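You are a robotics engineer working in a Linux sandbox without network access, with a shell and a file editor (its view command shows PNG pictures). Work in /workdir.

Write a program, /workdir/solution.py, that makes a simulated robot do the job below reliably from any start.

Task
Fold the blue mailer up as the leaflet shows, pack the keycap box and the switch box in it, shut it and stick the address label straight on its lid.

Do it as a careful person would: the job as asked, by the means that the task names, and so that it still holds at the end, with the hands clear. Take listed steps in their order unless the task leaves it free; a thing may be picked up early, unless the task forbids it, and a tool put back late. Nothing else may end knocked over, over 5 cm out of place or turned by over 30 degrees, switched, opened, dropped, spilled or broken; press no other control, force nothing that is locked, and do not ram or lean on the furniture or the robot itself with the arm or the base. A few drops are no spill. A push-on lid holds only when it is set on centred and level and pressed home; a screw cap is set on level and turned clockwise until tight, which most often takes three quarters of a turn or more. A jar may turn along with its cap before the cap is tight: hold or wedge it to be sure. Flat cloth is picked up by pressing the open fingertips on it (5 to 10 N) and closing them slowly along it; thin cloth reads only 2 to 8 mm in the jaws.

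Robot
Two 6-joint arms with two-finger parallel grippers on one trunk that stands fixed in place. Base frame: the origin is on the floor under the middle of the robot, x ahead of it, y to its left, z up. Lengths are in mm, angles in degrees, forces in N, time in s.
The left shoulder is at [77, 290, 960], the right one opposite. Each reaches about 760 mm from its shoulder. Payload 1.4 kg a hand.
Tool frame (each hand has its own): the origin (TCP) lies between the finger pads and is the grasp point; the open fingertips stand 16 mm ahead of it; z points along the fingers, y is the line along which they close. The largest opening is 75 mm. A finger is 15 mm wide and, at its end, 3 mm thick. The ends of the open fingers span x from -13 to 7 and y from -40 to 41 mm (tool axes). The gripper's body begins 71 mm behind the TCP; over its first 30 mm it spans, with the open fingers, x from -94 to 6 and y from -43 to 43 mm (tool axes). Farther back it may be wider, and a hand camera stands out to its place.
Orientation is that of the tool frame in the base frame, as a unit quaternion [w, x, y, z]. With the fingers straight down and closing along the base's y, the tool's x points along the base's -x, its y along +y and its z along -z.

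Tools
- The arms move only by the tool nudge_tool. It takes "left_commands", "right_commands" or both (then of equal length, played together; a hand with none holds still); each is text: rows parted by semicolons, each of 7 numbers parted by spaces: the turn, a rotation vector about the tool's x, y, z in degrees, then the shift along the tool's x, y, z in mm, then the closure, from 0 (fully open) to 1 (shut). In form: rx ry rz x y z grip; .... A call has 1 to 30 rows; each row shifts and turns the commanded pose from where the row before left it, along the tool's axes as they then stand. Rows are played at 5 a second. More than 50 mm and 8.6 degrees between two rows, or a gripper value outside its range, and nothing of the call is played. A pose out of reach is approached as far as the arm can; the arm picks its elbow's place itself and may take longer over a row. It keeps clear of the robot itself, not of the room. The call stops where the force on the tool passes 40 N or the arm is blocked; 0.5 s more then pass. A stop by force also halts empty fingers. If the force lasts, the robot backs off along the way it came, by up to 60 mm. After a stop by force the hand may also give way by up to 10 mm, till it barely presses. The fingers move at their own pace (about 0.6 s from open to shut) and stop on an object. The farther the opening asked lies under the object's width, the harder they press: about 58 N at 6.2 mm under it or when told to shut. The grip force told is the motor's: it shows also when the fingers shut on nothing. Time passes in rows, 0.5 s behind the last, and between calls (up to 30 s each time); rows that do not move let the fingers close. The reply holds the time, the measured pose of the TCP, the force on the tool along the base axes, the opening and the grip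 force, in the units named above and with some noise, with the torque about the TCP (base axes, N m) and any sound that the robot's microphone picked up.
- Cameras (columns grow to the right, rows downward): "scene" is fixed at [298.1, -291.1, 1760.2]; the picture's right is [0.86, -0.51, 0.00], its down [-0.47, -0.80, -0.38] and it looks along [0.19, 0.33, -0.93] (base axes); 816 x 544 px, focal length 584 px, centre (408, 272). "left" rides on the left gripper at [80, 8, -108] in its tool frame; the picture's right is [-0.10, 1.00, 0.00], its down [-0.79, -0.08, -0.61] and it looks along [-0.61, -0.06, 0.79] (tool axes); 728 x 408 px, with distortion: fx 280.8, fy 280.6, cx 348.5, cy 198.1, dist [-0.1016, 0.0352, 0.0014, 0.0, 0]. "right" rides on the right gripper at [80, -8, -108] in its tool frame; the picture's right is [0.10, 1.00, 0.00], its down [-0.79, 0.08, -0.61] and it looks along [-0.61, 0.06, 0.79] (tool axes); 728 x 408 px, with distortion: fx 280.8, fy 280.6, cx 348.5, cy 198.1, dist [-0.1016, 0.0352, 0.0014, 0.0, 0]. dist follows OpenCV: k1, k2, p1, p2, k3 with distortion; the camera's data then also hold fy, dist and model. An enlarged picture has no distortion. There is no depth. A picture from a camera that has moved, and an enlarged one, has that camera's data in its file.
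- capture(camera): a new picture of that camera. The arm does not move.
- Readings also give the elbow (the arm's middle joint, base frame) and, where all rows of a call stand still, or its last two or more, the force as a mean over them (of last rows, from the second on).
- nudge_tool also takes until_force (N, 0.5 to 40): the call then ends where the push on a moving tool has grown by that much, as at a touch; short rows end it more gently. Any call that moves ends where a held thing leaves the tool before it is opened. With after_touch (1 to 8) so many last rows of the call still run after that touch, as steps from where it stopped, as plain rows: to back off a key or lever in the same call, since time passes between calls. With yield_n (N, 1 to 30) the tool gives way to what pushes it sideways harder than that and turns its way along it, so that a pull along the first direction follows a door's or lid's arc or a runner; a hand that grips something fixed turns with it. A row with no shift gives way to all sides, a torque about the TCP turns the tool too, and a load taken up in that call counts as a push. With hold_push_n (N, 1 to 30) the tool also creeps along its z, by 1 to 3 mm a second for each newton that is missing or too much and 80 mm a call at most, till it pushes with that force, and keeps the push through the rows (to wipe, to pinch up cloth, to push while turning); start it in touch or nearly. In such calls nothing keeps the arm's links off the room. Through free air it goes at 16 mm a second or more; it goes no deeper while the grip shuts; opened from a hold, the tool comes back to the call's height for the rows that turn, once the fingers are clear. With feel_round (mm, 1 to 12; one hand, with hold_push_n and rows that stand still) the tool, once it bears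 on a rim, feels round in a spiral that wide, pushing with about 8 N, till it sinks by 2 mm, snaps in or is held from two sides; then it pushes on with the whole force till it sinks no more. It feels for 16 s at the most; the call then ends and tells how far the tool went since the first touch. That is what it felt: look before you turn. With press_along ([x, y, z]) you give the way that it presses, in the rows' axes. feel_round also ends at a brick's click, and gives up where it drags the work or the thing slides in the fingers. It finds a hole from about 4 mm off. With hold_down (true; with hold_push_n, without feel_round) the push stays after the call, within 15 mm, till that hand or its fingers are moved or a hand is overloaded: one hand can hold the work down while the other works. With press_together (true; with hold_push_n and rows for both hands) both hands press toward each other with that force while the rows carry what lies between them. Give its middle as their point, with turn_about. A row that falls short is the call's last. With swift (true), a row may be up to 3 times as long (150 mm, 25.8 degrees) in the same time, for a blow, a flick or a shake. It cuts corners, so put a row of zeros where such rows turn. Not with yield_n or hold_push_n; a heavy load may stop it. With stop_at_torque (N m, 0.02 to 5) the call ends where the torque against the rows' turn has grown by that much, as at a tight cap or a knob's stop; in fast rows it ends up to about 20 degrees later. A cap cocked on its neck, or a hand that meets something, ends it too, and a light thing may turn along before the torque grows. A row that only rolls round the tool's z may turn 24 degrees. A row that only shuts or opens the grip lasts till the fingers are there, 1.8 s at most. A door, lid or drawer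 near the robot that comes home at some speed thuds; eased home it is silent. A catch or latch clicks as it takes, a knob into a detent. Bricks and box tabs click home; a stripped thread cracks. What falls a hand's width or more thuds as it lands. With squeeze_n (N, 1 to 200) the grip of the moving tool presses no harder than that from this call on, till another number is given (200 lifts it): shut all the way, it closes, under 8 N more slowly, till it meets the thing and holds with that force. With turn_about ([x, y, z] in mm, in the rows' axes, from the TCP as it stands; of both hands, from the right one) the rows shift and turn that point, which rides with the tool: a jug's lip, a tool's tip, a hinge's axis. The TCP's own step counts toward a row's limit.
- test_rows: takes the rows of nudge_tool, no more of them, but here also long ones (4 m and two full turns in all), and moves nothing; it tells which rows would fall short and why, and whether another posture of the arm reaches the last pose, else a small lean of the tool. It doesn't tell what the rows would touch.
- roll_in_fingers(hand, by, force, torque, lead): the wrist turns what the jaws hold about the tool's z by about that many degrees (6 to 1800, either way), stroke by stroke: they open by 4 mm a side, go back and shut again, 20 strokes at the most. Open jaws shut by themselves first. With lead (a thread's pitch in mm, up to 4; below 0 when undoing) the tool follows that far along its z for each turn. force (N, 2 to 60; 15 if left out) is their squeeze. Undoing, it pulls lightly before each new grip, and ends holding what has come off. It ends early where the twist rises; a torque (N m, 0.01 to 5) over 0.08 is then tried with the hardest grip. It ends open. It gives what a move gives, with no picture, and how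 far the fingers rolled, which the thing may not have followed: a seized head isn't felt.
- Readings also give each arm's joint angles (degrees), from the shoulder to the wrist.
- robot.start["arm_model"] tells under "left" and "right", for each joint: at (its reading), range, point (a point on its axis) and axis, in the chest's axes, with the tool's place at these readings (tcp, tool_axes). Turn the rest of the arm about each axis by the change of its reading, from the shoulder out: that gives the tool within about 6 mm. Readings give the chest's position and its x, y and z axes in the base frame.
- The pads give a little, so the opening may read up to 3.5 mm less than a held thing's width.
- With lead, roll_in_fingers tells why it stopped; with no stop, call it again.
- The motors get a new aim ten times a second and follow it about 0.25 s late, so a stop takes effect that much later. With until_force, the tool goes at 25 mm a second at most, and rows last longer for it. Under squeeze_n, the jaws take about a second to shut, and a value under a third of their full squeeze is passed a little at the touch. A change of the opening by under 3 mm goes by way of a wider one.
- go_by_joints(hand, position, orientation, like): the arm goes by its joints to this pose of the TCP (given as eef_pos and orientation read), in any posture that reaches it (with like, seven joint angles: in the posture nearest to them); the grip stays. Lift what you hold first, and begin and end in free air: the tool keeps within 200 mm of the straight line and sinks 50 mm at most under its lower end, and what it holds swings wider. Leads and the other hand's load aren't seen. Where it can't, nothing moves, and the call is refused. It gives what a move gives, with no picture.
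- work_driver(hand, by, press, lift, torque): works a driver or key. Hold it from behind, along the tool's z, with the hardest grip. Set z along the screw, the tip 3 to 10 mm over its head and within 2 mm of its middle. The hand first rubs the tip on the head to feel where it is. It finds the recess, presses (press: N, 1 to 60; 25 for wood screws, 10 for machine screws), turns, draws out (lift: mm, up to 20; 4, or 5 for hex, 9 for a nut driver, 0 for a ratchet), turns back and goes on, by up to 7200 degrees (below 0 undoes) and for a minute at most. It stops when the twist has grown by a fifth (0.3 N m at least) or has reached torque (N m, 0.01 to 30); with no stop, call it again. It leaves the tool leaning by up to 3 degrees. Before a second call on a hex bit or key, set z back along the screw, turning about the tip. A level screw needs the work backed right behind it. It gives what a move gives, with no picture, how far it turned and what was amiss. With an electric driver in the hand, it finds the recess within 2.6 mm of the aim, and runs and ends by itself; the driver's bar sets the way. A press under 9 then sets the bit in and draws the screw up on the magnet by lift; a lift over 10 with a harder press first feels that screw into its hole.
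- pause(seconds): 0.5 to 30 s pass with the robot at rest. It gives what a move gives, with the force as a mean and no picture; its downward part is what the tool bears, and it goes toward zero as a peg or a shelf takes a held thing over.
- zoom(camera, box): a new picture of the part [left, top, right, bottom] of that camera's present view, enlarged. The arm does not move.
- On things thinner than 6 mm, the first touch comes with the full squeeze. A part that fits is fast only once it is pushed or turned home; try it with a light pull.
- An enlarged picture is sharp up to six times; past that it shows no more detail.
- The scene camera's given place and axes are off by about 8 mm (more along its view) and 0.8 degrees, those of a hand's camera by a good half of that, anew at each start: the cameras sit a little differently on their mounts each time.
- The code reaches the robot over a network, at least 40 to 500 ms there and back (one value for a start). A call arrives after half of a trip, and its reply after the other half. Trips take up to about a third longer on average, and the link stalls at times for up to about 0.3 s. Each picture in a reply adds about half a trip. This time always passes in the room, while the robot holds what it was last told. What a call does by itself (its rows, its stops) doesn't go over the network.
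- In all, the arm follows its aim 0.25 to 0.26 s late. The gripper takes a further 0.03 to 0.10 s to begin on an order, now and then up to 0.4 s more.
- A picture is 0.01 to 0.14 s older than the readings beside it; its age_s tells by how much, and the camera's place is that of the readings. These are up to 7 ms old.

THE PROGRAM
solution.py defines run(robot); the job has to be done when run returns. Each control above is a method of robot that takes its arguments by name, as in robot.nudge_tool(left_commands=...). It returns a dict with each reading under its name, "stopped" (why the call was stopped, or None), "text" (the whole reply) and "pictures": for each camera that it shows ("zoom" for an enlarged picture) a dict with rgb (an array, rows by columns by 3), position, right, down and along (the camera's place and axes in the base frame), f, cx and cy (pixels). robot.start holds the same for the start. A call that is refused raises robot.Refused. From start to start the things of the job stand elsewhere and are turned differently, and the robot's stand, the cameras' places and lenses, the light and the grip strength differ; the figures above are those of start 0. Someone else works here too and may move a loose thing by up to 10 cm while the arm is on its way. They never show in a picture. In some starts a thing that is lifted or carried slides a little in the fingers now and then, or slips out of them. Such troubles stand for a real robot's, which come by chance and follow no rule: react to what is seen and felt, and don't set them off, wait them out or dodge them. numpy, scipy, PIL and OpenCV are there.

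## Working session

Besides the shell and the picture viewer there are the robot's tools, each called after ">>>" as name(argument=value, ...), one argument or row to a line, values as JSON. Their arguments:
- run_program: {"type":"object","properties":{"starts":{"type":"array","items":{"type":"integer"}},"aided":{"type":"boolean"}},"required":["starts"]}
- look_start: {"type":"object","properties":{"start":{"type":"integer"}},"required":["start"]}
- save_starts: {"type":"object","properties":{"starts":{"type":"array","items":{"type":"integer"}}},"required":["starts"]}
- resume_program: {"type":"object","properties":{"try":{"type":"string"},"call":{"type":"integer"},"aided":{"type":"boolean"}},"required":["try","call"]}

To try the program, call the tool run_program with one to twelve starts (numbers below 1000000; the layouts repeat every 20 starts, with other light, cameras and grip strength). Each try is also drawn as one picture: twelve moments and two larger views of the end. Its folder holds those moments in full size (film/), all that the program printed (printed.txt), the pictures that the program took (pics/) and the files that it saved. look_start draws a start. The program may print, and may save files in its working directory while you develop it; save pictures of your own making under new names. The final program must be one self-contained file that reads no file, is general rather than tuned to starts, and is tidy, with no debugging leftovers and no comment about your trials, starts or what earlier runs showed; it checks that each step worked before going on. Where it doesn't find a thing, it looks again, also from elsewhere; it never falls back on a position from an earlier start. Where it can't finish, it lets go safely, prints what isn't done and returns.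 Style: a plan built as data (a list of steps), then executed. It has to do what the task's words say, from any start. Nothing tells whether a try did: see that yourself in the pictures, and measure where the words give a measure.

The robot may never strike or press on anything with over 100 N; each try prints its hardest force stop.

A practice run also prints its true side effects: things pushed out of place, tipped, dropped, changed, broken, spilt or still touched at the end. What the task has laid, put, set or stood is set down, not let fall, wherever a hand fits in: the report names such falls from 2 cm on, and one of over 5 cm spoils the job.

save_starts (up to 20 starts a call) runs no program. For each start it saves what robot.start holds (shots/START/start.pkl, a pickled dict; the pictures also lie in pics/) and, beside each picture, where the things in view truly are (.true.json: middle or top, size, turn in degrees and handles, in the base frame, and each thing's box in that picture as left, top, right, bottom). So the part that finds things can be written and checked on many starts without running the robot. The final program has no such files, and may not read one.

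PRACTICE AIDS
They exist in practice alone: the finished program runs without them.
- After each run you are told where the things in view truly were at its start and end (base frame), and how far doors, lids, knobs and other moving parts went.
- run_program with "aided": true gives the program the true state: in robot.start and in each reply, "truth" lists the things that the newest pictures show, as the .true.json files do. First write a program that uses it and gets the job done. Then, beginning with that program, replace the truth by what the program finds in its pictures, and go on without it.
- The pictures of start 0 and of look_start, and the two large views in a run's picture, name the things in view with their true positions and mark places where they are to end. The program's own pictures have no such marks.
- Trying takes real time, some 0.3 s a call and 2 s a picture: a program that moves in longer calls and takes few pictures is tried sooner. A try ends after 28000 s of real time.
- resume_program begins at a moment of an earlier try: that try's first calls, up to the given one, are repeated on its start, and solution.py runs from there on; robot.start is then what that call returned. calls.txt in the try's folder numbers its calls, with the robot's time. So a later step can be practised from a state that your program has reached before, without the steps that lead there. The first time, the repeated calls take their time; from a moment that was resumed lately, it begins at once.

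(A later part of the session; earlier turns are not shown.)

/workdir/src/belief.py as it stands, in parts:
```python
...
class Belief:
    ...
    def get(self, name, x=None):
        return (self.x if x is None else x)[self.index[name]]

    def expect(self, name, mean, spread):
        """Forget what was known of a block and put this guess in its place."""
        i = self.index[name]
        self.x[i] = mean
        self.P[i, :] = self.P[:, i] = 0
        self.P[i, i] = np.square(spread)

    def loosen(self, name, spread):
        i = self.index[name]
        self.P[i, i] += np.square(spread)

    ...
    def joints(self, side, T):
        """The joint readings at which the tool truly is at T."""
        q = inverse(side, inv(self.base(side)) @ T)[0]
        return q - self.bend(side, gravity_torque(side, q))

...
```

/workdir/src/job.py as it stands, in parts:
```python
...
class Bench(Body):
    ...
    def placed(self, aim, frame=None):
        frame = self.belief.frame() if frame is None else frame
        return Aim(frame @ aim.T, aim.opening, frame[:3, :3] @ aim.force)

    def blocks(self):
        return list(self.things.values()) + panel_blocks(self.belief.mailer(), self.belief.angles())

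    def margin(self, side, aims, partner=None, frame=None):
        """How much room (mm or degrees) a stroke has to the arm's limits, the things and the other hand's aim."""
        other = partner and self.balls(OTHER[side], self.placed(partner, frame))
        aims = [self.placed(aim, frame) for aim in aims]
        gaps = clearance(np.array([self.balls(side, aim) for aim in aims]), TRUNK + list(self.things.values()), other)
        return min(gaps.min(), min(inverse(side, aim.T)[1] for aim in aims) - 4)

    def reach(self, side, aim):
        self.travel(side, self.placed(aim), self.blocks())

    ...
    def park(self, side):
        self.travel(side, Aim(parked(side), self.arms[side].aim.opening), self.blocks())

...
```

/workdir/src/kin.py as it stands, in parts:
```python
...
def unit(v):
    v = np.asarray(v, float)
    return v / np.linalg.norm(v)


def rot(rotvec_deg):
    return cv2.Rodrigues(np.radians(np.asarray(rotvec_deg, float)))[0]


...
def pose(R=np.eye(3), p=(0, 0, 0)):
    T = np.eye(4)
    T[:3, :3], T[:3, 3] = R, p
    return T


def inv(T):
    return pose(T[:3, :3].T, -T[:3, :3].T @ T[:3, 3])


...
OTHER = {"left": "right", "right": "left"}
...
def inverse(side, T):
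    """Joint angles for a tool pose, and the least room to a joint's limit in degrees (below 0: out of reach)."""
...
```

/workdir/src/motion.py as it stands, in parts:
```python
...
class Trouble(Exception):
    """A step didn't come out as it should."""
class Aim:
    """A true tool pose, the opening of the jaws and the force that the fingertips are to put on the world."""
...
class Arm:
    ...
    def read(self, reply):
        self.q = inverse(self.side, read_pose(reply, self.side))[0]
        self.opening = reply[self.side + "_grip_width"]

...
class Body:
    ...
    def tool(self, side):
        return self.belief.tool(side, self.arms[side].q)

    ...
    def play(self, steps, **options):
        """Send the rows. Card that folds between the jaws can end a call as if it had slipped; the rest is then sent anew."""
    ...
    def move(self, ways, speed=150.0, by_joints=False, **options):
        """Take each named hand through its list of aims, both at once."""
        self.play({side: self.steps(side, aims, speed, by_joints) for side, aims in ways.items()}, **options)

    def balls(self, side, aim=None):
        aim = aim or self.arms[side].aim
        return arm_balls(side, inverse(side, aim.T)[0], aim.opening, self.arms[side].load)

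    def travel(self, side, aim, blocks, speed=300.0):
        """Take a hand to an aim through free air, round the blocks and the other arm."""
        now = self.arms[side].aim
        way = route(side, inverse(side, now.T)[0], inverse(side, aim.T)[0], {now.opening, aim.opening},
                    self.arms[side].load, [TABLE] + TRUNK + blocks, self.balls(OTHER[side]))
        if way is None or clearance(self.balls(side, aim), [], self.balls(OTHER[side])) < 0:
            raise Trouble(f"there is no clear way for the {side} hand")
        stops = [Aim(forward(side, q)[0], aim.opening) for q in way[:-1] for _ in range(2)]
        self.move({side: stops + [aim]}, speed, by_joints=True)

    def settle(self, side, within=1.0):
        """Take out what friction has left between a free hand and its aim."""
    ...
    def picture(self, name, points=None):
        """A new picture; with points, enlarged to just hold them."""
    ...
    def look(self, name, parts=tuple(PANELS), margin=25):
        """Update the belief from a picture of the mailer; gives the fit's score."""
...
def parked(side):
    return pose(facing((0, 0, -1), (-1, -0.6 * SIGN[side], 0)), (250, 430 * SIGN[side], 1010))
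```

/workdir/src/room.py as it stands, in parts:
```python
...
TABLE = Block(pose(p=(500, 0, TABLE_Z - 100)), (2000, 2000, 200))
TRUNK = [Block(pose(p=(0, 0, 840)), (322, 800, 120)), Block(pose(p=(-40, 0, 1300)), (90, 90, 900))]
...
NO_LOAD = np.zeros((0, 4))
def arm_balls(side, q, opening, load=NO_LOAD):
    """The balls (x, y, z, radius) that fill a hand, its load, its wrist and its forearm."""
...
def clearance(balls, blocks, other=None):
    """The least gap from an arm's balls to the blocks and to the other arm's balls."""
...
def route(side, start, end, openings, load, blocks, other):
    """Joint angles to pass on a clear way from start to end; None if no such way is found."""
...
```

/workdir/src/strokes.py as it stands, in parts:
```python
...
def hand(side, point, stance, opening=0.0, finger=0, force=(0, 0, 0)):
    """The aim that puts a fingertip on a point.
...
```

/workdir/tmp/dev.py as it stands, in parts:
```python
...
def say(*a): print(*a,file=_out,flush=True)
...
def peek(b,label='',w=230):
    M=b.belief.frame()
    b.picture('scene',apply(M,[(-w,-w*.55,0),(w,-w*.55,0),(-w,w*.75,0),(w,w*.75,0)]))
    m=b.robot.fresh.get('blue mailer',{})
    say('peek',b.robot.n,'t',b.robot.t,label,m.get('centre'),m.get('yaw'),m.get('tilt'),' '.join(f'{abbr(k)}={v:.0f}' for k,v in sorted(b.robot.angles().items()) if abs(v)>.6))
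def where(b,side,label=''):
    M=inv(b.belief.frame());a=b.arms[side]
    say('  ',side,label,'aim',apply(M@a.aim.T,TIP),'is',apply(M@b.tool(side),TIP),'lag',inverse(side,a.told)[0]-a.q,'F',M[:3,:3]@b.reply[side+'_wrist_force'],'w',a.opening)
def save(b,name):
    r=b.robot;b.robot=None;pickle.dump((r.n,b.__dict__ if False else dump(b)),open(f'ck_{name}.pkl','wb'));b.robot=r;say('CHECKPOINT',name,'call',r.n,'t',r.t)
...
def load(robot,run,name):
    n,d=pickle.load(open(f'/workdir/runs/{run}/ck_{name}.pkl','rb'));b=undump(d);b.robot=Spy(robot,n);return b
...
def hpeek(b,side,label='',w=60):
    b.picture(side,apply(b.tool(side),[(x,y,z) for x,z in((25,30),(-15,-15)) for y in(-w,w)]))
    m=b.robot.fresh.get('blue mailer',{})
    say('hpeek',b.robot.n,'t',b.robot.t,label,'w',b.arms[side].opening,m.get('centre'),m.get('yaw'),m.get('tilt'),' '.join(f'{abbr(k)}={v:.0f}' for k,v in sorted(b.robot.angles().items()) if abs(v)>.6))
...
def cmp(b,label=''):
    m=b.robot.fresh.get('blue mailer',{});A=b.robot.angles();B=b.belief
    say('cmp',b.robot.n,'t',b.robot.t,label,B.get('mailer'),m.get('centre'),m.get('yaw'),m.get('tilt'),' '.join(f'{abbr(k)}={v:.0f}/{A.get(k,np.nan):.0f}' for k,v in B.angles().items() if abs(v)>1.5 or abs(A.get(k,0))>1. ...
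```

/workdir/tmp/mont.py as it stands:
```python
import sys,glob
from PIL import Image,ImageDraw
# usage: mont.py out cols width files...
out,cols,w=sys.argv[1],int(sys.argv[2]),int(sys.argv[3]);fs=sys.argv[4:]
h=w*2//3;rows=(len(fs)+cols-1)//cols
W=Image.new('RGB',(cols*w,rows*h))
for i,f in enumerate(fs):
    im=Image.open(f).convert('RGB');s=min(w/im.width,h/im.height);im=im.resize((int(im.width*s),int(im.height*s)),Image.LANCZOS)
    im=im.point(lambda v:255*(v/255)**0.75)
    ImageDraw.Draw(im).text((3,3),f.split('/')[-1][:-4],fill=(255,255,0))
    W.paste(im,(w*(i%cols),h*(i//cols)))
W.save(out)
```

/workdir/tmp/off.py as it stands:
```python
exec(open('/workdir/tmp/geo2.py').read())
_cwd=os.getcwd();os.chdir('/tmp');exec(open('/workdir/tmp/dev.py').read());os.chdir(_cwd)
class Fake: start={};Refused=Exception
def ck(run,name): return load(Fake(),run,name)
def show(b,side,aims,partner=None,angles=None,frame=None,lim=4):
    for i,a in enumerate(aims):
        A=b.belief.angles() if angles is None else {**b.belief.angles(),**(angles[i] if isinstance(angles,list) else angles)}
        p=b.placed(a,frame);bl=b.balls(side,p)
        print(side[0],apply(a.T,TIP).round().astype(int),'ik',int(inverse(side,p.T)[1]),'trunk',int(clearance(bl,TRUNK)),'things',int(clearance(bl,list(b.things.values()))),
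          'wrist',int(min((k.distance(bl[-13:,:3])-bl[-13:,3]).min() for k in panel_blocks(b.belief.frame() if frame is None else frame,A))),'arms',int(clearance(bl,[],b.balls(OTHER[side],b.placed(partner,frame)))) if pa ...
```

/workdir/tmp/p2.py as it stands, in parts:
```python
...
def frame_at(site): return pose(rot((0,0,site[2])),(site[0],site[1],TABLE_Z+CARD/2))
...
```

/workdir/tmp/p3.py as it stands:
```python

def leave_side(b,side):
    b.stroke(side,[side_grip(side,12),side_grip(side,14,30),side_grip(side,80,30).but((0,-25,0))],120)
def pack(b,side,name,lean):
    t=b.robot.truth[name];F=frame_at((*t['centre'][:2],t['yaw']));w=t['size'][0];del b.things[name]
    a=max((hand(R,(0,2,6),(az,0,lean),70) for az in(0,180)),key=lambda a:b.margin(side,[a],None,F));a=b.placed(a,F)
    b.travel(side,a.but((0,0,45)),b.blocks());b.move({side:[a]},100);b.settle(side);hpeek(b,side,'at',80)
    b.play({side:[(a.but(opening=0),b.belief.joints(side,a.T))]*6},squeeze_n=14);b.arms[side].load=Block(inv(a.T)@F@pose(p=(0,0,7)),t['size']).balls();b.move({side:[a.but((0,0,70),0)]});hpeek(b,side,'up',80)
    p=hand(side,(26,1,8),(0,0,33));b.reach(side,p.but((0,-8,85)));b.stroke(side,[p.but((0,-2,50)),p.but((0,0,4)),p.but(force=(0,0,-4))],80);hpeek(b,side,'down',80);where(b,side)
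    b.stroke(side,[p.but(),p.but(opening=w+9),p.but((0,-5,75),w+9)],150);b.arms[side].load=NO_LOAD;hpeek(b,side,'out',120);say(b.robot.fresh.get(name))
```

```bash
cd /workdir && ./last 12 | sed -E 's/ (LFE|LBE|RFE|RBE|LI|LO|LT|RI|RO|RT)=[-0-9na\/]+//g'
```

```text
runs/071_start10
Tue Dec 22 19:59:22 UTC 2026
cmp 383 t 0  [382.2 100.2 -92.1] [375.0, 99.0, 741.0] -92.0 0 front=82/82 back=91/nan tuck=7/nan
hpeek 389 t 706.6 at w 70.0 [375.0, 97.0, 741.0] -93.0 0 back=89 front=82 LW=-1 tuck=7
hpeek 392 t 710.6 up w 45.1 [375.0, 97.0, 741.0] -93.0 0 back=89 front=82 LW=-1 tuck=7
hpeek 395 t 718.4 down w 45.1 [371.0, 94.0, 741.0] -97.0 0 back=89 front=82
   left  aim [-26.   1.   8.] is [-29.   -4.4   6.1] lag [ 0.1  1.9  0.7  0.8 -0.3 -0.3] F [ 2.  -1.4  6.3] w 45.1
hpeek 397 t 721.2 out w 55.2 [370.0, 98.0, 741.0] -98.0 0 back=89 front=82 LW=-1 tuck=7
{'name': 'keycap box', 'centre': [378.0, 128.0, 751.0], 'size': [46.0, 86.0, 17.0], 'yaw': -95.0, 'tilt': 0, 'foot_top_z': [743.0, 760.0]}
cmp 399 t 724.1  [376.3  98.8 -98.2] [370.0, 98.0, 741.0] -98.0 0 front=82/82 back=91/nan tuck=7/nan
CHECKPOINT k call 399 t 724.1
hpeek 404 t 734.9 grip w 2.1 [371.0, 98.0, 742.0] -98.0 0 back=89 front=82 LW=-1 lid=2 tuck=7
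hpeek 408 t 742.7 half w 48.1 [371.0, 118.0, 742.0] -91.0 1 back=89 lid=1 RW=16 tuck=7
hpeek 410 t 745.7 round w 48.1 [373.0, 121.0, 742.0] -90.0 1 back=89 lid=1 RW=127 tuck=7
hpeek 412 t 748.5 pinched w 21.7 [373.0, 121.0, 742.0] -90.0 1 back=89 lid=1 RW=145 tuck=7
hpeek 416 t 756.3 half w 48.1 [366.0, 123.0, 742.0] -91.0 0 back=89 front=82 LW=23 lid=-1 RW=172 tuck=7
hpeek 418 t 759.2 round w 48.4 [371.0, 126.0, 742.0] -95.0 0 back=89 LW=134 lid=-1 RW=172 tuck=7
hpeek 420 t 762.0 pinched w 22.1 [372.0, 126.0, 742.0] -94.0 0 back=89 LW=154 lid=-1 RW=172 tuck=7
hpeek 423 t 768.4 left wing w 36.2 [371.0, 125.0, 742.0] -93.0 0 back=89 LW=99 RW=172 tuck=7
peek 424 t 768.4  [372.0, 125.0, 742.0] -93.0 0 back=89 LW=99 RW=172 tuck=7
CHECKPOINT w call 424 t 768.4
peek 428 t 777.1 round [367.0, 125.0, 741.0] -93.0 0 back=91 front=82 LW=99 lid=16 RW=172 tuck=107
peek 430 t 779.1 pinch [367.0, 125.0, 742.0] -94.0 0 back=91 front=82 LW=99 lid=16 RW=172 tuck=116
hpeek 432 t 781.8 left wing w 35.3 [367.0, 125.0, 741.0] -92.0 0 back=91 LW=99 lid=15 RW=116 tuck=116
peek 433 t 781.8  [367.0, 125.0, 741.0] -92.0 0 back=91 LW=99 lid=15 RW=116 tuck=116
CHECKPOINT c call 433 t 781.8
peek 435 t 786.0 35 [367.0, 125.0, 741.0] -92.0 0 back=91 front=82 LW=99 lid=31 RW=109 tuck=116
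peek 437 t 789.3 50 [378.0, 121.0, 741.0] -91.0 0 back=91 front=82 LW=99 lid=48 RW=109 tuck=116
peek 439 t 792.0 60 [381.0, 121.0, 741.0] -91.0 0 back=91 front=82 LW=99 lid=58 RW=109 tuck=116
peek 441 t 795.0 70 [383.0, 121.0, 741.0] -91.0 0 back=91 front=82 LW=99 lid=66 RW=109 tuck=116
peek 443 t 801.3 open [383.0, 120.0, 741.0] -90.0 0 back=91 front=82 LW=99 lid=64 RW=103 tuck=98
peek 446 t 809.8 home [383.0, 120.0, 741.0] -90.0 0 back=91 front=82 LW=99 lid=91 RW=103 tuck=88

peek 450 t 818.6 free [382.0, 120.0, 741.0] -90.0 0 back=91 front=82 lid=91 RW=103 tuck=88
CHECKPOINT s call 450 t 818.6
```

View /workdir/tmp/a.png

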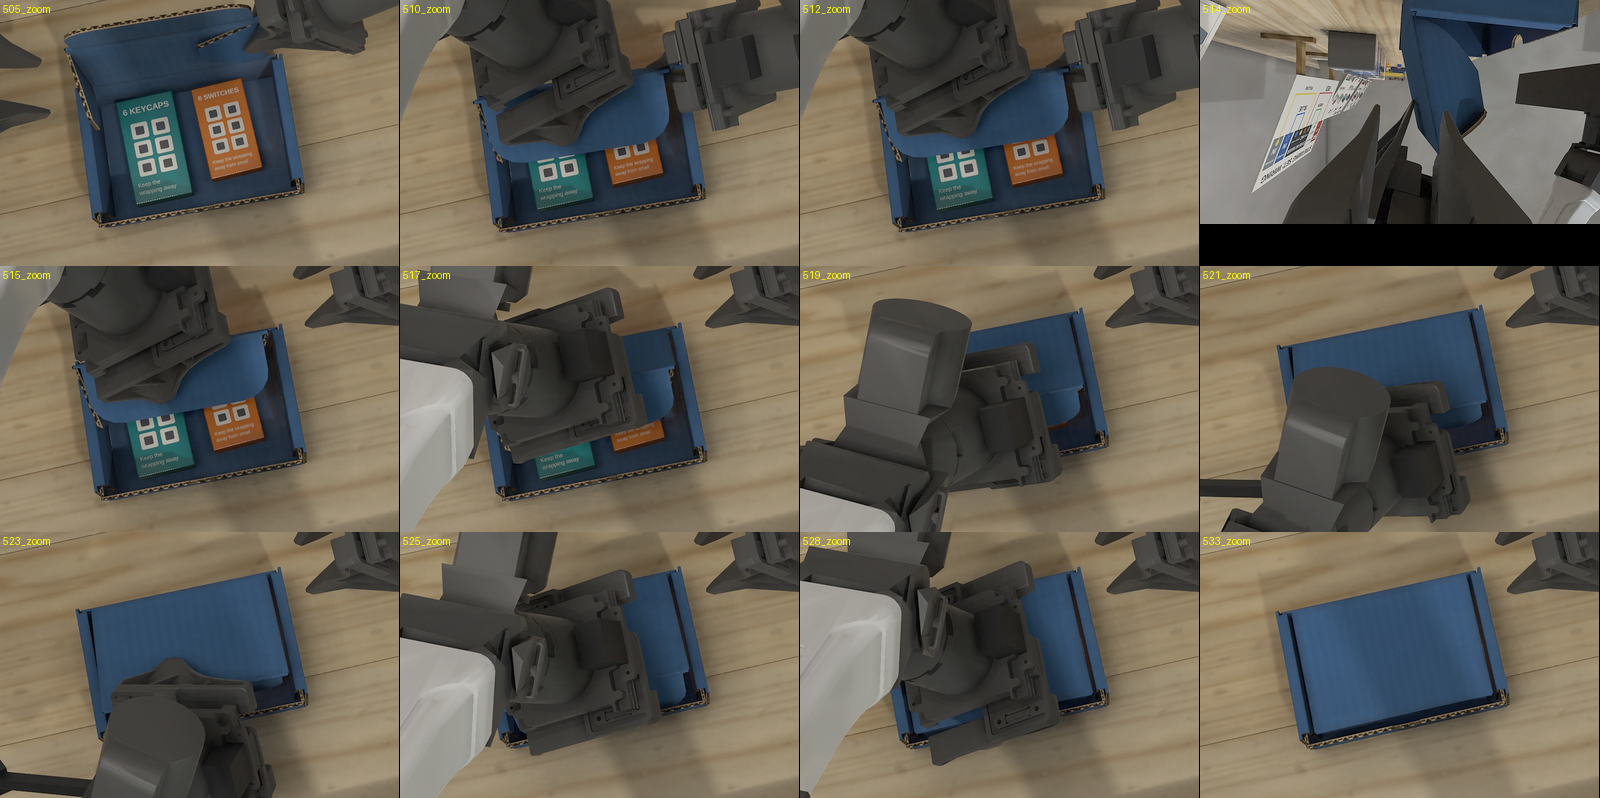

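```bash
cd /workdir && fs=$(ls runs/069_start10/pics/*.png | tail -2); python3 tmp/mont.py tmp/a.png 2 800 $fs; python3 - <<'E'
import json
for t in json.load(open('/workdir/shots/10/pics/000_scene.true.json'))['things']:
    if 'label' in t['name']: print(t)
E
```

```text
{'name': 'address label', 'centre': [466.0, -133.0, 815.0], 'size': [56.0, 80.0, 0.0], 'yaw': -86.0, 'tilt': 0, 'foot_top_z': [815.0, 816.0], 'box': [456, 175, 496, 224]}
{'name': 'label feeder', 'centre': [509.0, -130.0, 777.0], 'size': [120.0, 118.0, 75.0], 'yaw': -86.0, 'tilt': 0, 'foot_top_z': [740.0, 815.0], 'box': [428, 141, 510, 225]}
```

View /workdir/tmp/a.png

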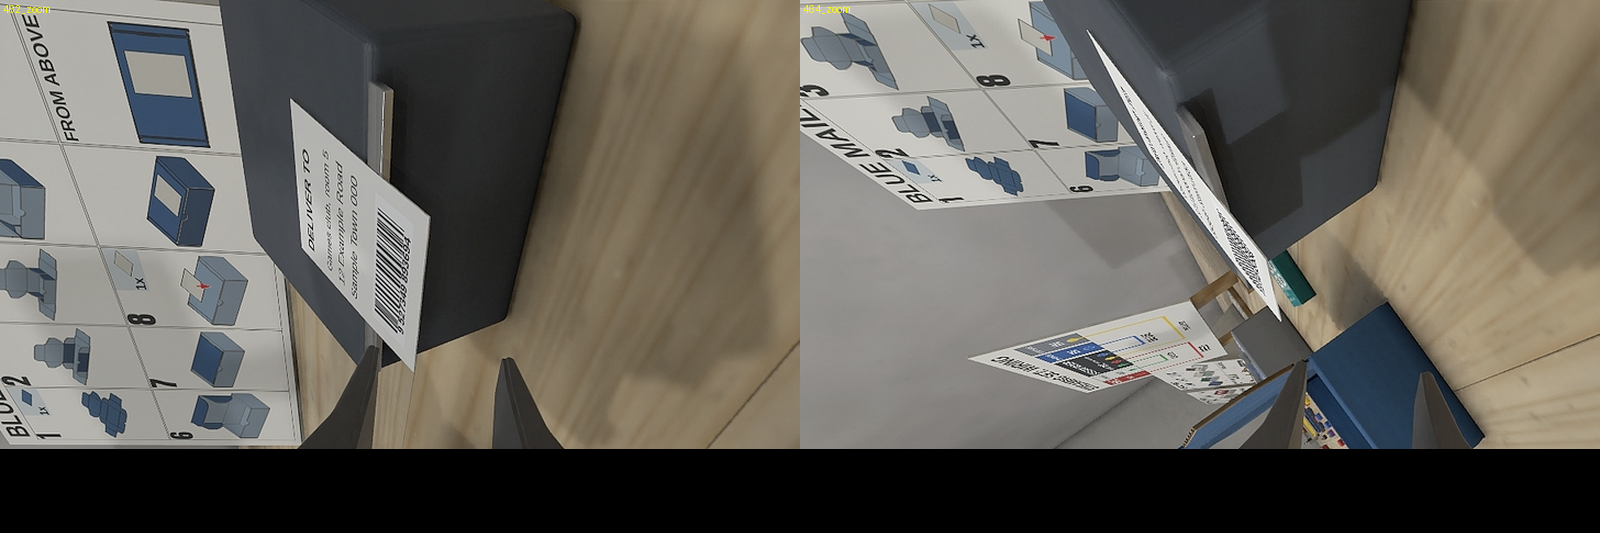

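```bash
cd /workdir && cat > tmp/t.py <<'E'
exec(open('/workdir/tmp/off.py').read())
for f in 'p1 p2 p3 p4'.split(): exec(open(f'/workdir/tmp/{f}.py').read())
b=ck('071_start10','s');print(b.things.keys());b.things.pop('address label',0)
for site in((382,120,-90),(382,40,-90),(420,100,-90),(382,100,-60),(350,60,-60)):
  print(site)
  for az,sg in((90,1),(270,-1)):
    for t in(45,60,70):
        print(az,t,[int(b.margin(R,[hand(R,(0,-31,62),(az,-t*sg,l*sg))],None,frame_at(site))) for l in(-30,-15,0,15,30,45,60)])
E
python3 tmp/t.py
```

```text
dict_keys(['label feeder', 'address label'])
(382, 120, -90)
90 45 [-79, -21, 38, 36, 34, 16, 8]
90 60 [-80, -4, 1, -3, -20, -29, -14]
90 70 [-89, -4, -25, -45, -54, -43, -23]
270 45 [-61, -51, -34, -21, -13, -8, -7]
270 60 [-45, -58, -30, -13, -14, 0, 1]
270 70 [-31, -62, -30, -43, -25, -2, -5]
(382, 40, -90)
90 45 [-8, 36, 38, 36, 31, 12, 1]
90 60 [-9, 16, 1, -6, -23, -36, -23]
90 70 [-21, -6, -30, -47, -60, -50, -32]
270 45 [-65, -45, -28, -15, -7, -3, -2]
270 60 [-50, -50, -23, -19, -23, -2, -7]
270 70 [-35, -53, -36, -50, -34, -16, -16]
(420, 100, -90)
90 45 [-71, 0, 43, 54, 52, 40, 23]
90 60 [-68, 16, 26, 9, -1, 0, 6]
90 70 [-74, 13, -9, -24, -24, -13, -3]
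270 45 [-63, -43, -27, -15, -8, -5, -4]
270 60 [-54, -46, -22, -7, 0, 3, 4]
270 70 [-40, -46, -16, -13, 4, 0, -2]
(382, 100, -60)
90 45 [15, 21, 37, 44, 40, 23, 13]
90 60 [-11, -12, -13, -11, 0, 18, 14]
90 70 [-43, -52, -53, -41, -20, 0, 2]
270 45 [-17, -2, 6, 12, 17, 20, 9]
270 60 [-14, 0, 2, 15, 18, 21, 11]
270 70 [-35, -41, -23, 4, 5, 10, 13]
(350, 60, -60)
90 45 [-16, -5, 11, 27, 27, 26, 23]
90 60 [-35, -37, -27, -19, -23, -8, 10]
90 70 [-43, -49, -55, -60, -51, -23, -7]
270 45 [-20, -4, 6, 13, 18, 22, 19]
270 60 [-29, -11, -16, -9, 13, 17, 21]
270 70 [-41, -48, -54, -28, -5, 0, 10]
```

```bash
cd /workdir && cat >> tmp/dev.py <<'E'
def watch(b,side,p,w=70):
    b.picture(side,np.array(p)+np.r_[np.eye(3),-np.eye(3)]*w);say('watch',b.robot.n,'w',b.arms[R].opening,b.robot.fresh.get('address label'))
def eye(b,side,target,direction,dist=200,up=(0,0,1)):
    z=unit(direction);y=-unit(np.array(up,float)-z*(z@up));C=pose(np.c_[np.cross(y,z),y,z],np.array(target)-z*dist)
    return Aim(C@pose(rot((-8,0,0)))@inv(b.mounts[side]),75)
E
cat > tmp/e31.py <<'E'

def run(robot):
    b=load(robot,'071_start10','s');B=b.belief;b.things.pop('address label')
    for k,v in dict(lid=91,tuck=88).items(): B.expect(k,v,1)
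    B.loosen('mailer',(8,8,3));b.look('scene');cmp(b)
    t=b.robot.truth['address label'];F=pose(rot((0,0,t['yaw'])),t['centre'])
    G=lambda y,z,w,t=55:b.placed(hand(R,(0,y,z),(90,-t,10),w),F)
    b.travel(L,eye(b,L,(440,-130,830),(0.15,-1,-.5),330),b.blocks())
    b.travel(R,G(-60,5,28),b.blocks());b.move({R:[G(-30,-1,28)]},60);b.settle(R);watch(b,L,t['centre']);hpeek(b,R)
    a=G(-30,-1,0);b.play({R:[(a,B.joints(R,a.T))]*6},squeeze_n=20);watch(b,L,t['centre']);save(b,'g')
    for y,z in((-28,12),(-20,32),(-15,55),(-40,80)): b.move({R:[G(y,z,0)]},40);watch(b,L,np.add(t['centre'],(0,0,25)),80);where(b,R)
    b.park(L);b.reach(R,hand(R,(0,-25,130),(90,-50,10)));b.travel(L,eye(b,L,(380,120,820),(0.1,-1,-.55),240),b.blocks());watch(b,L,(380,120,830),80);peek(b,'',130);hpeek(b,R,'',90);save(b,'h')
E
./mk tmp/p1.py tmp/p2.py tmp/p3.py tmp/p4.py tmp/e31.py; sed -i 's/cat $d\/log.txt | cut -c1-220/cat $d\/log.txt | sed -E "s\/ (${HIDE:-XX})=[-0-9na\\\/]+\/\/g" | cut -c1-220/' last; cat last | sed -n 3p
```

```text
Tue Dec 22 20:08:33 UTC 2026
cd /workdir; d=$(ls -d runs/* | tail -1); echo $d; date; cat $d/log.txt | sed -E "s/ (${HIDE:-XX})=[-0-9na\/]+//g" | cut -c1-220
```

>>> resume_program(
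  try="071_start10",
  call=450,
  aided=true,
)

```text
start 10: the program crashed; ended at 853 s after 22 calls; force stops 0; side effects: blue lead b is still touched; picture: runs/072_start10/film.png
truly, at the start (base frame, mm): blue mailer middle [302.0, 50.0, 741.0], turned -88.0 degrees; keycap box middle [575.0, 260.0, 748.0], turned -105.0 degrees; blue mailer inside top [306.0, 50.0, 743.0], turned -88.0 degrees; switch box middle [386.0, -183.0, 748.0], turned -41.0 degrees; address label middle [466.0, -133.0, 815.0], turned -86.0 degrees; blue mailer left back ear middle [377.0, 151.0, 741.0], turned to 0.0 degrees (shut 90.0, open 0.0); blue mailer left wall top middle [298.0, 191.0, 741.0], turned to -0.0 degrees (shut 90.0, open 0.0); blue mailer left outer wall middle [299.0, 159.0, 741.0], turned to -0.0 degrees (shut 90.0, open 0.0); blue mailer left inner wall middle [297.0, 222.0, 741.0], turned to -0.0 degrees (shut 90.0, open 0.0); blue mailer right inner wall middle [307.0, -121.0, 741.0], turned to -0.0 degrees (shut 90.0, open 0.0); blue mailer right wall top middle [306.0, -90.0, 741.0], turned to -0.0 degrees (shut 90.0, open 0.0); label feeder middle [509.0, -130.0, 777.0], turned -86.0 degrees; blue mailer left lid wing middle [456.0, 145.0, 741.0], turned to 0.0 degrees (shut 90.0, open 0.0); blue mailer right outer wall middle [305.0, -59.0, 741.0], turned to -0.0 degrees (shut 90.0, open 0.0); blue mailer right back ear middle [383.0, -46.0, 741.0], turned to 0.0 degrees (shut 90.0, open 0.0); blue mailer left front ear middle [222.0, 147.0, 741.0], turned to -0.0 degrees (shut 90.0, open 0.0)
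truly, at the end (base frame, mm): blue mailer middle [301.0, 98.0, 741.0], turned -82.0 degrees; keycap box middle [296.0, 134.0, 751.0], turned -78.0 degrees; blue mailer inside top [305.0, 99.0, 743.0], turned -82.0 degrees; switch box middle [310.0, 72.0, 751.0], turned -79.0 degrees; address label middle [470.0, -150.0, 815.0], turned -118.0 degrees; blue mailer lid middle [301.0, 98.0, 796.0], turned to 91.1 degrees (shut 90.0, open 0.0); blue mailer left wall top middle [290.0, 175.0, 799.0], turned to 79.4 degrees (shut 90.0, open 0.0); blue mailer back wall middle [351.0, 105.0, 770.0], turned to 91.3 degrees (shut 90.0, open 0.0); blue mailer left lid wing middle [293.0, 164.0, 776.0], turned to 98.5 degrees (shut 90.0, open 0.0); blue mailer left inner wall middle [291.0, 171.0, 772.0], turned to 99.8 degrees (shut 90.0, open 0.0); blue mailer right wall top middle [312.0, 22.0, 799.0], turned to 81.2 degrees (shut 90.0, open 0.0); blue mailer left outer wall middle [290.0, 178.0, 770.0], turned to 89.6 degrees (shut 90.0, open 0.0); blue mailer right lid wing middle [311.0, 35.0, 776.0], turned to 103.2 degrees (shut 90.0, open 0.0); blue mailer tuck flap middle [254.0, 91.0, 769.0], turned to 88.2 degrees (shut 90.0, open 0.0); blue mailer left front ear middle [258.0, 170.0, 771.0], turned to 89.5 degrees (shut 90.0, open 0.0); blue mailer right back ear middle [340.0, 26.0, 768.0], turned to 89.4 degrees (shut 90.0, open 0.0)
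truly, parts that move: blue mailer left back ear turns from 90 (shut) to 0 (open) degrees: 0 at the start, 0 to 0 on the way, 0 at the end; blue mailer left wall top turns from 90 (shut) to 0 (open) degrees: -0 at the start, -0 to 79.5 on the way, 79.4 at the end; blue mailer left outer wall turns from 90 (shut) to 0 (open) degrees: -0 at the start, -0 to 89.6 on the way, 89.6 at the end; blue mailer left inner wall turns from 90 (shut) to 0 (open) degrees: -0 at the start, -0 to 99.8 on the way, 99.8 at the end; blue mailer right inner wall turns from 90 (shut) to 0 (open) degrees: -0 at the start, -0 to 98 on the way, 98 at the end; blue mailer right wall top turns from 90 (shut) to 0 (open) degrees: -0 at the start, -0 to 81.3 on the way, 81.2 at the end; blue mailer left lid wing turns from 90 (shut) to 0 (open) degrees: 0 at the start, -1.3 to 172 on the way, 98.5 at the end; blue mailer right outer wall turns from 90 (shut) to 0 (open) degrees: -0 at the start, -0 to 89.6 on the way, 89.6 at the end
Traceback (most recent call last):
  File "solution.py", line 1175, in run
    b.park(L);b.reach(R,hand(R,(0,-25,130),(90,-50,10)));b.travel(L,eye(b,L,(380,120,820),(0.1,-1,-.55),240),b.blocks());watch(b,L,(380,120,830),80);peek(b,'',130);hpeek(b,R,'',90);save(b,'h')
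                                                         ~~~~~~~~^^^^^^^^^^^^^^^^^^^^^^^^^^^^^^^^^^^^^^^^^^^^^^^^^^^^^^^
  File "solution.py", line 717, in travel
    self.move({side: stops + [aim]}, speed, by_joints=True)
    ~~~~~~~~~^^^^^^^^^^^^^^^^^^^^^^^^^^^^^^^^^^^^^^^^^^^^^^
  File "solution.py", line 703, in move
    self.play({side: self.steps(side, aims, speed, by_joints) for side, aims in ways.items()}, **options)
    ~~~~~~~~~^^^^^^^^^^^^^^^^^^^^^^^^^^^^^^^^^^^^^^^^^^^^^^^^^^^^^^^^^^^^^^^^^^^^^^^^^^^^^^^^^^^^^^^^^^^^
  File "solution.py", line 697, in play
    raise Trouble(f"the arm was stopped ({why})")
<run_path>.Trouble: the arm was stopped (stopped in row 8 (left hand): the arm was blocked (forearm on something outside); the commanded pose is now the measured one)
```

```bash
cd /workdir && HIDE='LFE|LBE|RFE|RBE|LI|LO|LT|RI|RO|RT' ./last 10
```

```text
runs/072_start10
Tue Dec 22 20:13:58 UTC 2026
cmp 451 t 0  [384.5 121.8 -89.9] [382.0, 120.0, 741.0] -90.0 0 front=82/82 back=91/91 lid=91/91 tuck=88/88 LW=95/nan RW=95/103
watch 458 w 27.9 {'name': 'address label', 'centre': [466.0, -133.0, 815.0], 'size': [56.0, 80.0, 0.0], 'yaw': -86.0, 'tilt': 0, 'foot_top_z': [815.0, 816.0]}
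hpeek 459 t 832.1  w 27.9 [301.0, 98.0, 741.0] -82.0 0 back=91 LW=98 lid=91 RW=103
watch 461 w 0.0 {'name': 'address label', 'centre': [470.0, -150.0, 815.0], 'size': [56.0, 80.0, 0.0], 'yaw': -118.0, 'tilt': 1, 'foot_top_z': [814.0, 816.0]}
CHECKPOINT g call 461 t 835.0
watch 463 w 0.0 {'name': 'address label', 'centre': [470.0, -150.0, 815.0], 'size': [56.0, 80.0, 0.0], 'yaw': -118.0, 'tilt': 1, 'foot_top_z': [814.0, 816.0]}
   right  aim [256.8  53.2  85.5] is [256.4  53.3  83.1] lag [-0.1 -0.8 -0.1 -0.2 -0.1  0.1] F [-2.9  0.8 -5. ] w 0.0
watch 465 w 0.0 {'name': 'address label', 'centre': [470.0, -150.0, 815.0], 'size': [56.0, 80.0, 0.0], 'yaw': -118.0, 'tilt': 1, 'foot_top_z': [814.0, 816.0]}
   right  aim [256.3  61.2 105.5] is [255.2  61.1 102.4] lag [-0.4 -1.1 -0.1  0.1 -0.5 -0.3] F [-1.2  0.5 -5. ] w 0.0
watch 467 w 0.0 {'name': 'address label', 'centre': [470.0, -150.0, 815.0], 'size': [56.0, 80.0, 0.0], 'yaw': -118.0, 'tilt': 1, 'foot_top_z': [814.0, 816.0]}
   right  aim [255.9  66.2 128.6] is [255.1  66.5 125.6] lag [-0.2 -1.1 -0.1  0.  -0.3 -0.4] F [ 0.3 -1.2 -4. ] w 0.0
watch 469 w 0.0 {'name': 'address label', 'centre': [470.0, -150.0, 815.0], 'size': [56.0, 80.0, 0.0], 'yaw': -118.0, 'tilt': 1, 'foot_top_z': [814.0, 816.0]}
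   right  aim [257.6  41.3 153.6] is [257.7  42.3 151. ] lag [ 0.5 -1.1  0.4  1.2  0.8  0.7] F [-0.9  3.2 -2.2] w 0.0
   ! 472 nudge_tool ['the left forearm leant on something, up to 41 N', 'hardest press of base, trunk or arm so far: 41 N', 'stopped in row 8 (left hand): the arm was blocked (forearm on something outside); the commanded
```

View /workdir/tmp/a.png

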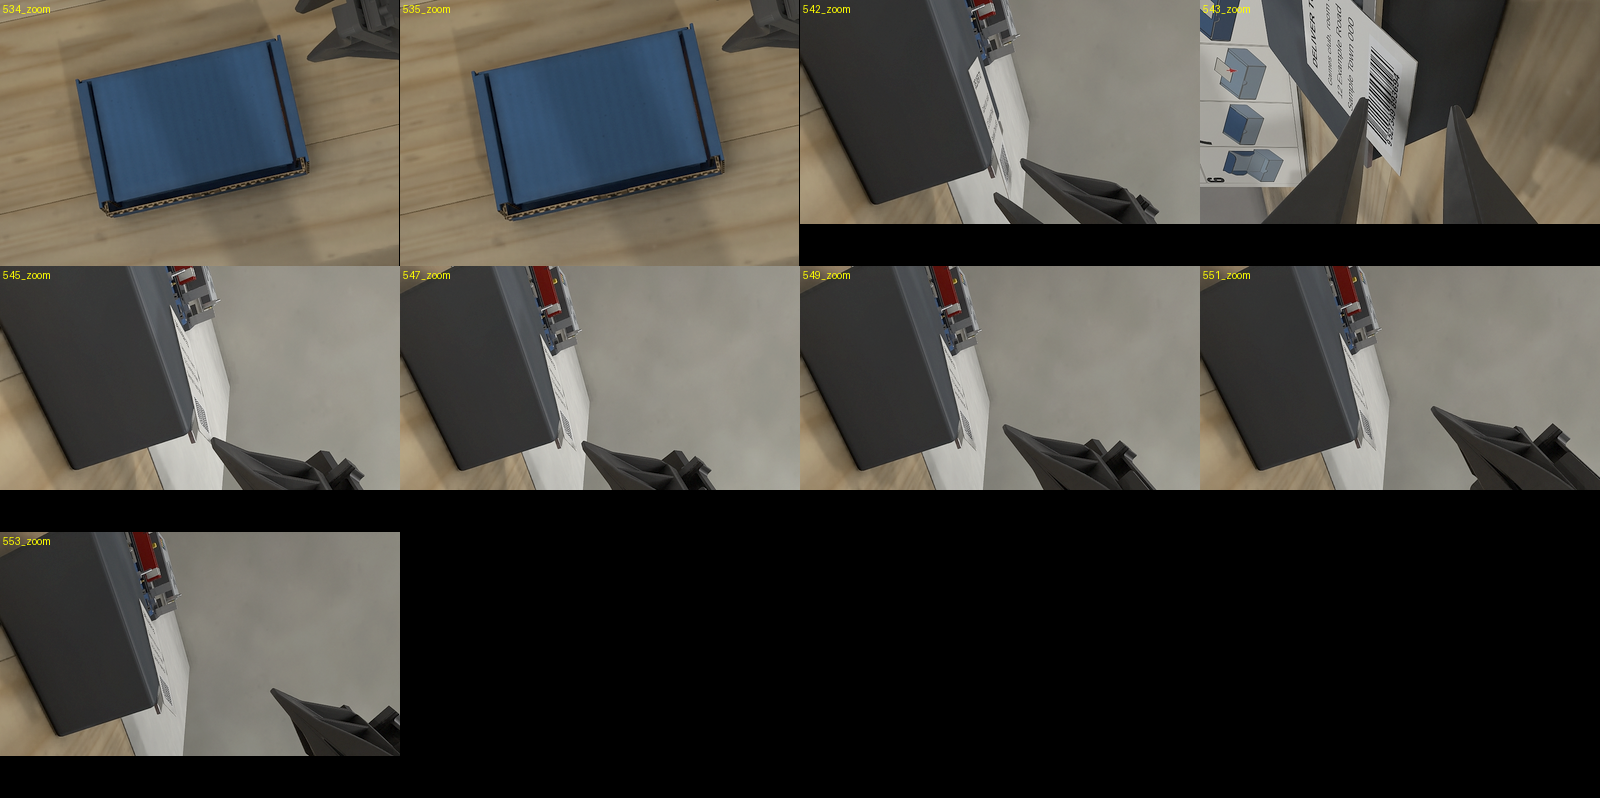

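```bash
cd /workdir && cat > tmp/t.py <<'E'
exec(open('/workdir/tmp/off.py').read())
for f in 'p1 p2 p3 p4'.split(): exec(open(f'/workdir/tmp/{f}.py').read())
b=ck('072_start10','g');print(b.arms[L].q,b.tool(L)[:3,3])
for a in(eye(b,L,(440,-130,830),(0.15,-1,-.5),330),eye(b,L,(380,120,820),(0.1,-1,-.55),240)):
    print(inverse(L,a.T),a.T[:3,3],clearance(b.balls(L,a),b.blocks()),clearance(b.balls(L,a),[TABLE]))
    q0=inverse(L,parked(L))[0];w=route(L,q0,inverse(L,a.T)[0],{75},NO_LOAD,[TABLE]+TRUNK+b.blocks(),b.balls(R,Aim(parked(R))));print(w,[int(clearance(arm_balls(L,q0+s*(w[0]-q0),75),b.blocks())) for s in np.linspace(0,1,9)])
print(b.mounts[L])
E
python3 tmp/t.py; python3 tmp/mont.py tmp/a.png 3 530 $(ls runs/072_start10/film/* | tail -3)
```

```text
[  14.4   61.   129.6  -87.7   23.  -114.1] [456.7  57.5 817.8]
(array([  15.2,   60.5,  130.3, -109.1,   23.9, -166.8]), np.float64(-48.763119070740515)) [412.7  51.  902.2] -2.2060770322200156 44.06514549074427
[array([  15.2,   60.5,  130.3, -109.1,   23.9, -166.8])] [280, 242, 208, 173, 121, 79, 42, 13, -2]
(array([-16.3,  73.7,  96.3, 105.2,  10.7,   0.5]), np.float64(-17.192051395356273)) [369.8 220.4 856.5] 38.536443650323946 -27.85094770464525
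[array([-16.3,  73.7,  96.3, 105.2,  10.7,   0.5])] [280, 238, 204, 178, 158, 134, 101, 71, 38]
[[  -0.1   -0.8   -0.6   80.2]
 [   1.    -0.1   -0.1    7.8]
 [   0.    -0.6    0.8 -108.3]
 [   0.     0.     0.     1. ]]
```

View /workdir/tmp/a.png

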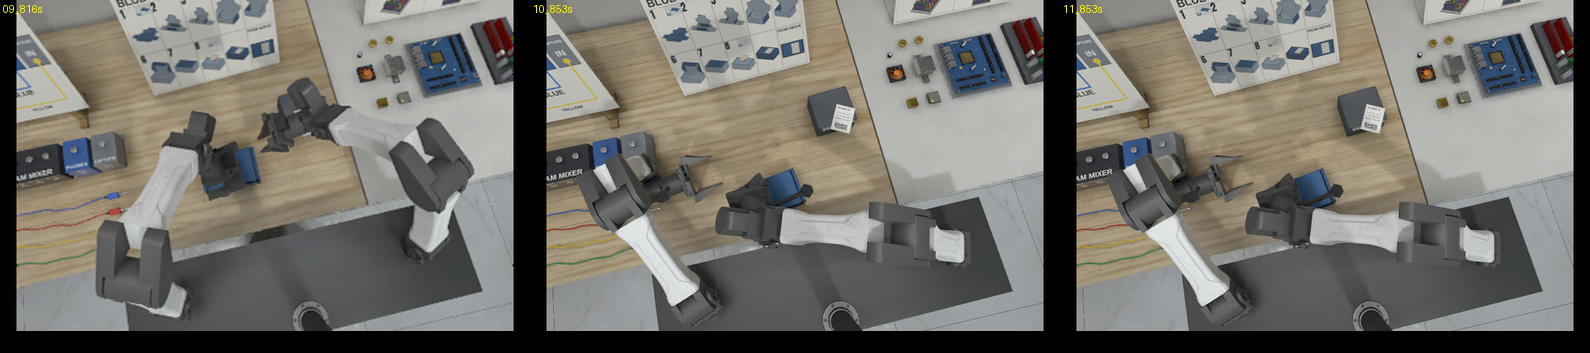

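```bash
cd /workdir && python3 - <<'E'
s=open('src/motion.py').read()
s=s.replace('''        now = self.arms[side].aim
        way = route''','''        now = self.arms[side].aim
        if inverse(side, aim.T)[1] < -2 or clearance(self.balls(side, aim), [TABLE] + TRUNK, self.balls(OTHER[side])) < 0:
            raise Trouble(f"the {side} hand can't get there")
        way = route''').replace('''        if way is None or clearance(self.balls(side, aim), [], self.balls(OTHER[side])) < 0:''','''        if way is None:''')
open('src/motion.py','w').write(s)
E
cat > tmp/e31.py <<'E'

def run(robot):
    b=load(robot,'071_start10','s');B=b.belief;b.things.pop('address label')
    for k,v in dict(lid=91,tuck=88).items(): B.expect(k,v,1)
    B.loosen('mailer',(8,8,3));b.look('scene');cmp(b)
    t=b.robot.truth['address label'];F=pose(rot((0,0,t['yaw'])),t['centre'])
    G=lambda y,z,w,t=58:b.placed(hand(R,(0,y,z),(90,-t,10),w,-1),F)
    b.travel(L,b.placed(hand(L,(110,-10,-10),(90,0,25),75),F),b.blocks())
    b.travel(R,G(-62,-14,40),b.blocks());b.move({R:[G(-25,-14,40)]},60);b.settle(R);watch(b,L,t['centre']);hpeek(b,R)
    b.move({R:[G(-25,2,26)]},40);watch(b,L,t['centre'])
    b.play({R:[(a,B.joints(R,a.T)) for a in[G(-25,z,w) for z,w in((5,20),(8,14),(11,9),(14,4),(16,0),(17,0),(17,0))]]},squeeze_n=20);watch(b,L,t['centre']);save(b,'g')
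    for y,z in((-20,35),(-25,70)): b.move({R:[G(y,z,0)]},40);watch(b,L,np.add(t['centre'],(0,0,25)),80);where(b,R)
    b.park(L);b.reach(R,hand(R,(0,-20,125),(90,-52,10)));b.reach(L,hand(L,(170,20,50),(90,0,25),75));watch(b,L,(380,120,830),80);peek(b,'',130);hpeek(b,R,'',90);save(b,'h')
E
./mk tmp/p1.py tmp/p2.py tmp/p3.py tmp/p4.py tmp/e31.py
```

```text
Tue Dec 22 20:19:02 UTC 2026
```

>>> resume_program(
  try="071_start10",
  call=450,
  aided=true,
)

```text
start 10: the program crashed; ended at 820 s after 1 calls; force stops 0; side effects: none; picture: runs/073_start10/film.png
truly, at the start (base frame, mm): blue mailer middle [302.0, 50.0, 741.0], turned -88.0 degrees; keycap box middle [575.0, 260.0, 748.0], turned -105.0 degrees; blue mailer inside top [306.0, 50.0, 743.0], turned -88.0 degrees; switch box middle [386.0, -183.0, 748.0], turned -41.0 degrees; address label middle [466.0, -133.0, 815.0], turned -86.0 degrees; blue mailer left back ear middle [377.0, 151.0, 741.0], turned to 0.0 degrees (shut 90.0, open 0.0); blue mailer left wall top middle [298.0, 191.0, 741.0], turned to -0.0 degrees (shut 90.0, open 0.0); blue mailer left outer wall middle [299.0, 159.0, 741.0], turned to -0.0 degrees (shut 90.0, open 0.0); blue mailer left inner wall middle [297.0, 222.0, 741.0], turned to -0.0 degrees (shut 90.0, open 0.0); blue mailer right inner wall middle [307.0, -121.0, 741.0], turned to -0.0 degrees (shut 90.0, open 0.0); blue mailer right wall top middle [306.0, -90.0, 741.0], turned to -0.0 degrees (shut 90.0, open 0.0); label feeder middle [509.0, -130.0, 777.0], turned -86.0 degrees; blue mailer left lid wing middle [456.0, 145.0, 741.0], turned to 0.0 degrees (shut 90.0, open 0.0); blue mailer right outer wall middle [305.0, -59.0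, 741.0], turned to -0.0 degrees (shut 90.0, open 0.0); blue mailer right back ear middle [383.0, -46.0, 741.0], turned to 0.0 degrees (shut 90.0, open 0.0); blue mailer left front ear middle [222.0, 147.0, 741.0], turned to -0.0 degrees (shut 90.0, open 0.0)
truly, at the end (base frame, mm): blue mailer middle [382.0, 120.0, 741.0], turned -90.0 degrees; address label middle [466.0, -133.0, 815.0], turned -86.0 degrees; blue mailer right wall top middle [382.0, 43.0, 799.0], turned to 81.2 degrees (shut 90.0, open 0.0); blue mailer right outer wall middle [382.0, 40.0, 770.0], turned to 89.6 degrees (shut 90.0, open 0.0); blue mailer right lid wing middle [383.0, 56.0, 776.0], turned to 103.3 degrees (shut 90.0, open 0.0); blue mailer right inner wall middle [382.0, 47.0, 772.0], turned to 98.0 degrees (shut 90.0, open 0.0); blue mailer right front ear middle [350.0, 44.0, 771.0], turned to 89.8 degrees (shut 90.0, open 0.0); blue mailer lid middle [383.0, 120.0, 796.0], turned to 91.4 degrees (shut 90.0, open 0.0); blue mailer back wall middle [432.0, 120.0, 770.0], turned to 91.3 degrees (shut 90.0, open 0.0); blue mailer tuck flap middle [334.0, 121.0, 769.0], turned to 88.0 degrees (shut 90.0, open 0.0); blue mailer front wall middle [328.0, 121.0, 769.0], turned to 82.2 degrees (shut 90.0, open 0.0); label feeder middle [509.0, -130.0, 777.0], turned -86.0 degrees; blue mailer left lid wing middle [383.0, 186.0, 776.0], turned to 98.7 degrees (shut 90.0, open 0.0); blue mailer left wall top middle [383.0, 198.0, 799.0], turned to 79.4 degrees (shut 90.0, open 0.0); blue mailer left inner wall middle [382.0, 194.0, 772.0], turned to 99.8 degrees (shut 90.0, open 0.0); blue mailer left outer wall middle [383.0, 201.0, 770.0], turned to 89.6 degrees (shut 90.0, open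 0.0)
truly, parts that move: blue mailer left back ear turns from 90 (shut) to 0 (open) degrees: 0 at the start, 0 to 0 on the way, 0 at the end; blue mailer left wall top turns from 90 (shut) to 0 (open) degrees: -0 at the start, -0 to 79.4 on the way, 79.4 at the end; blue mailer left outer wall turns from 90 (shut) to 0 (open) degrees: -0 at the start, -0 to 89.6 on the way, 89.6 at the end; blue mailer left inner wall turns from 90 (shut) to 0 (open) degrees: -0 at the start, -0 to 99.8 on the way, 99.8 at the end; blue mailer right inner wall turns from 90 (shut) to 0 (open) degrees: -0 at the start, -0 to 98 on the way, 98 at the end; blue mailer right wall top turns from 90 (shut) to 0 (open) degrees: -0 at the start, -0 to 81.2 on the way, 81.2 at the end; blue mailer left lid wing turns from 90 (shut) to 0 (open) degrees: 0 at the start, 0 to 98.7 on the way, 98.7 at the end; blue mailer right outer wall turns from 90 (shut) to 0 (open) degrees: -0 at the start, -0 to 89.6 on the way, 89.6 at the end
Traceback (most recent call last):
  File "solution.py", line 1173, in run
    b.travel(L,b.placed(hand(L,(110,-10,-10),(90,0,25),75),F),b.blocks())
    ~~~~~~~~^^^^^^^^^^^^^^^^^^^^^^^^^^^^^^^^^^^^^^^^^^^^^^^^^^^^^^^^^^^^^
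  File "solution.py", line 713, in travel
    raise Trouble(f"the {side} hand can't get there")
<run_path>.Trouble: the left hand can't get there
```

```bash
cd /workdir && HIDE='LFE|LBE|RFE|RBE|LI|LO|LT|RI|RO|RT' ./last 9 3 530
```

```text
runs/073_start10
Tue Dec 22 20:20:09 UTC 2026
cmp 451 t 0  [386.6 121.8 -89.9] [382.0, 120.0, 741.0] -90.0 0 front=82/82 back=91/91 lid=91/91 tuck=88/88 LW=95/99 RW=95/103
```

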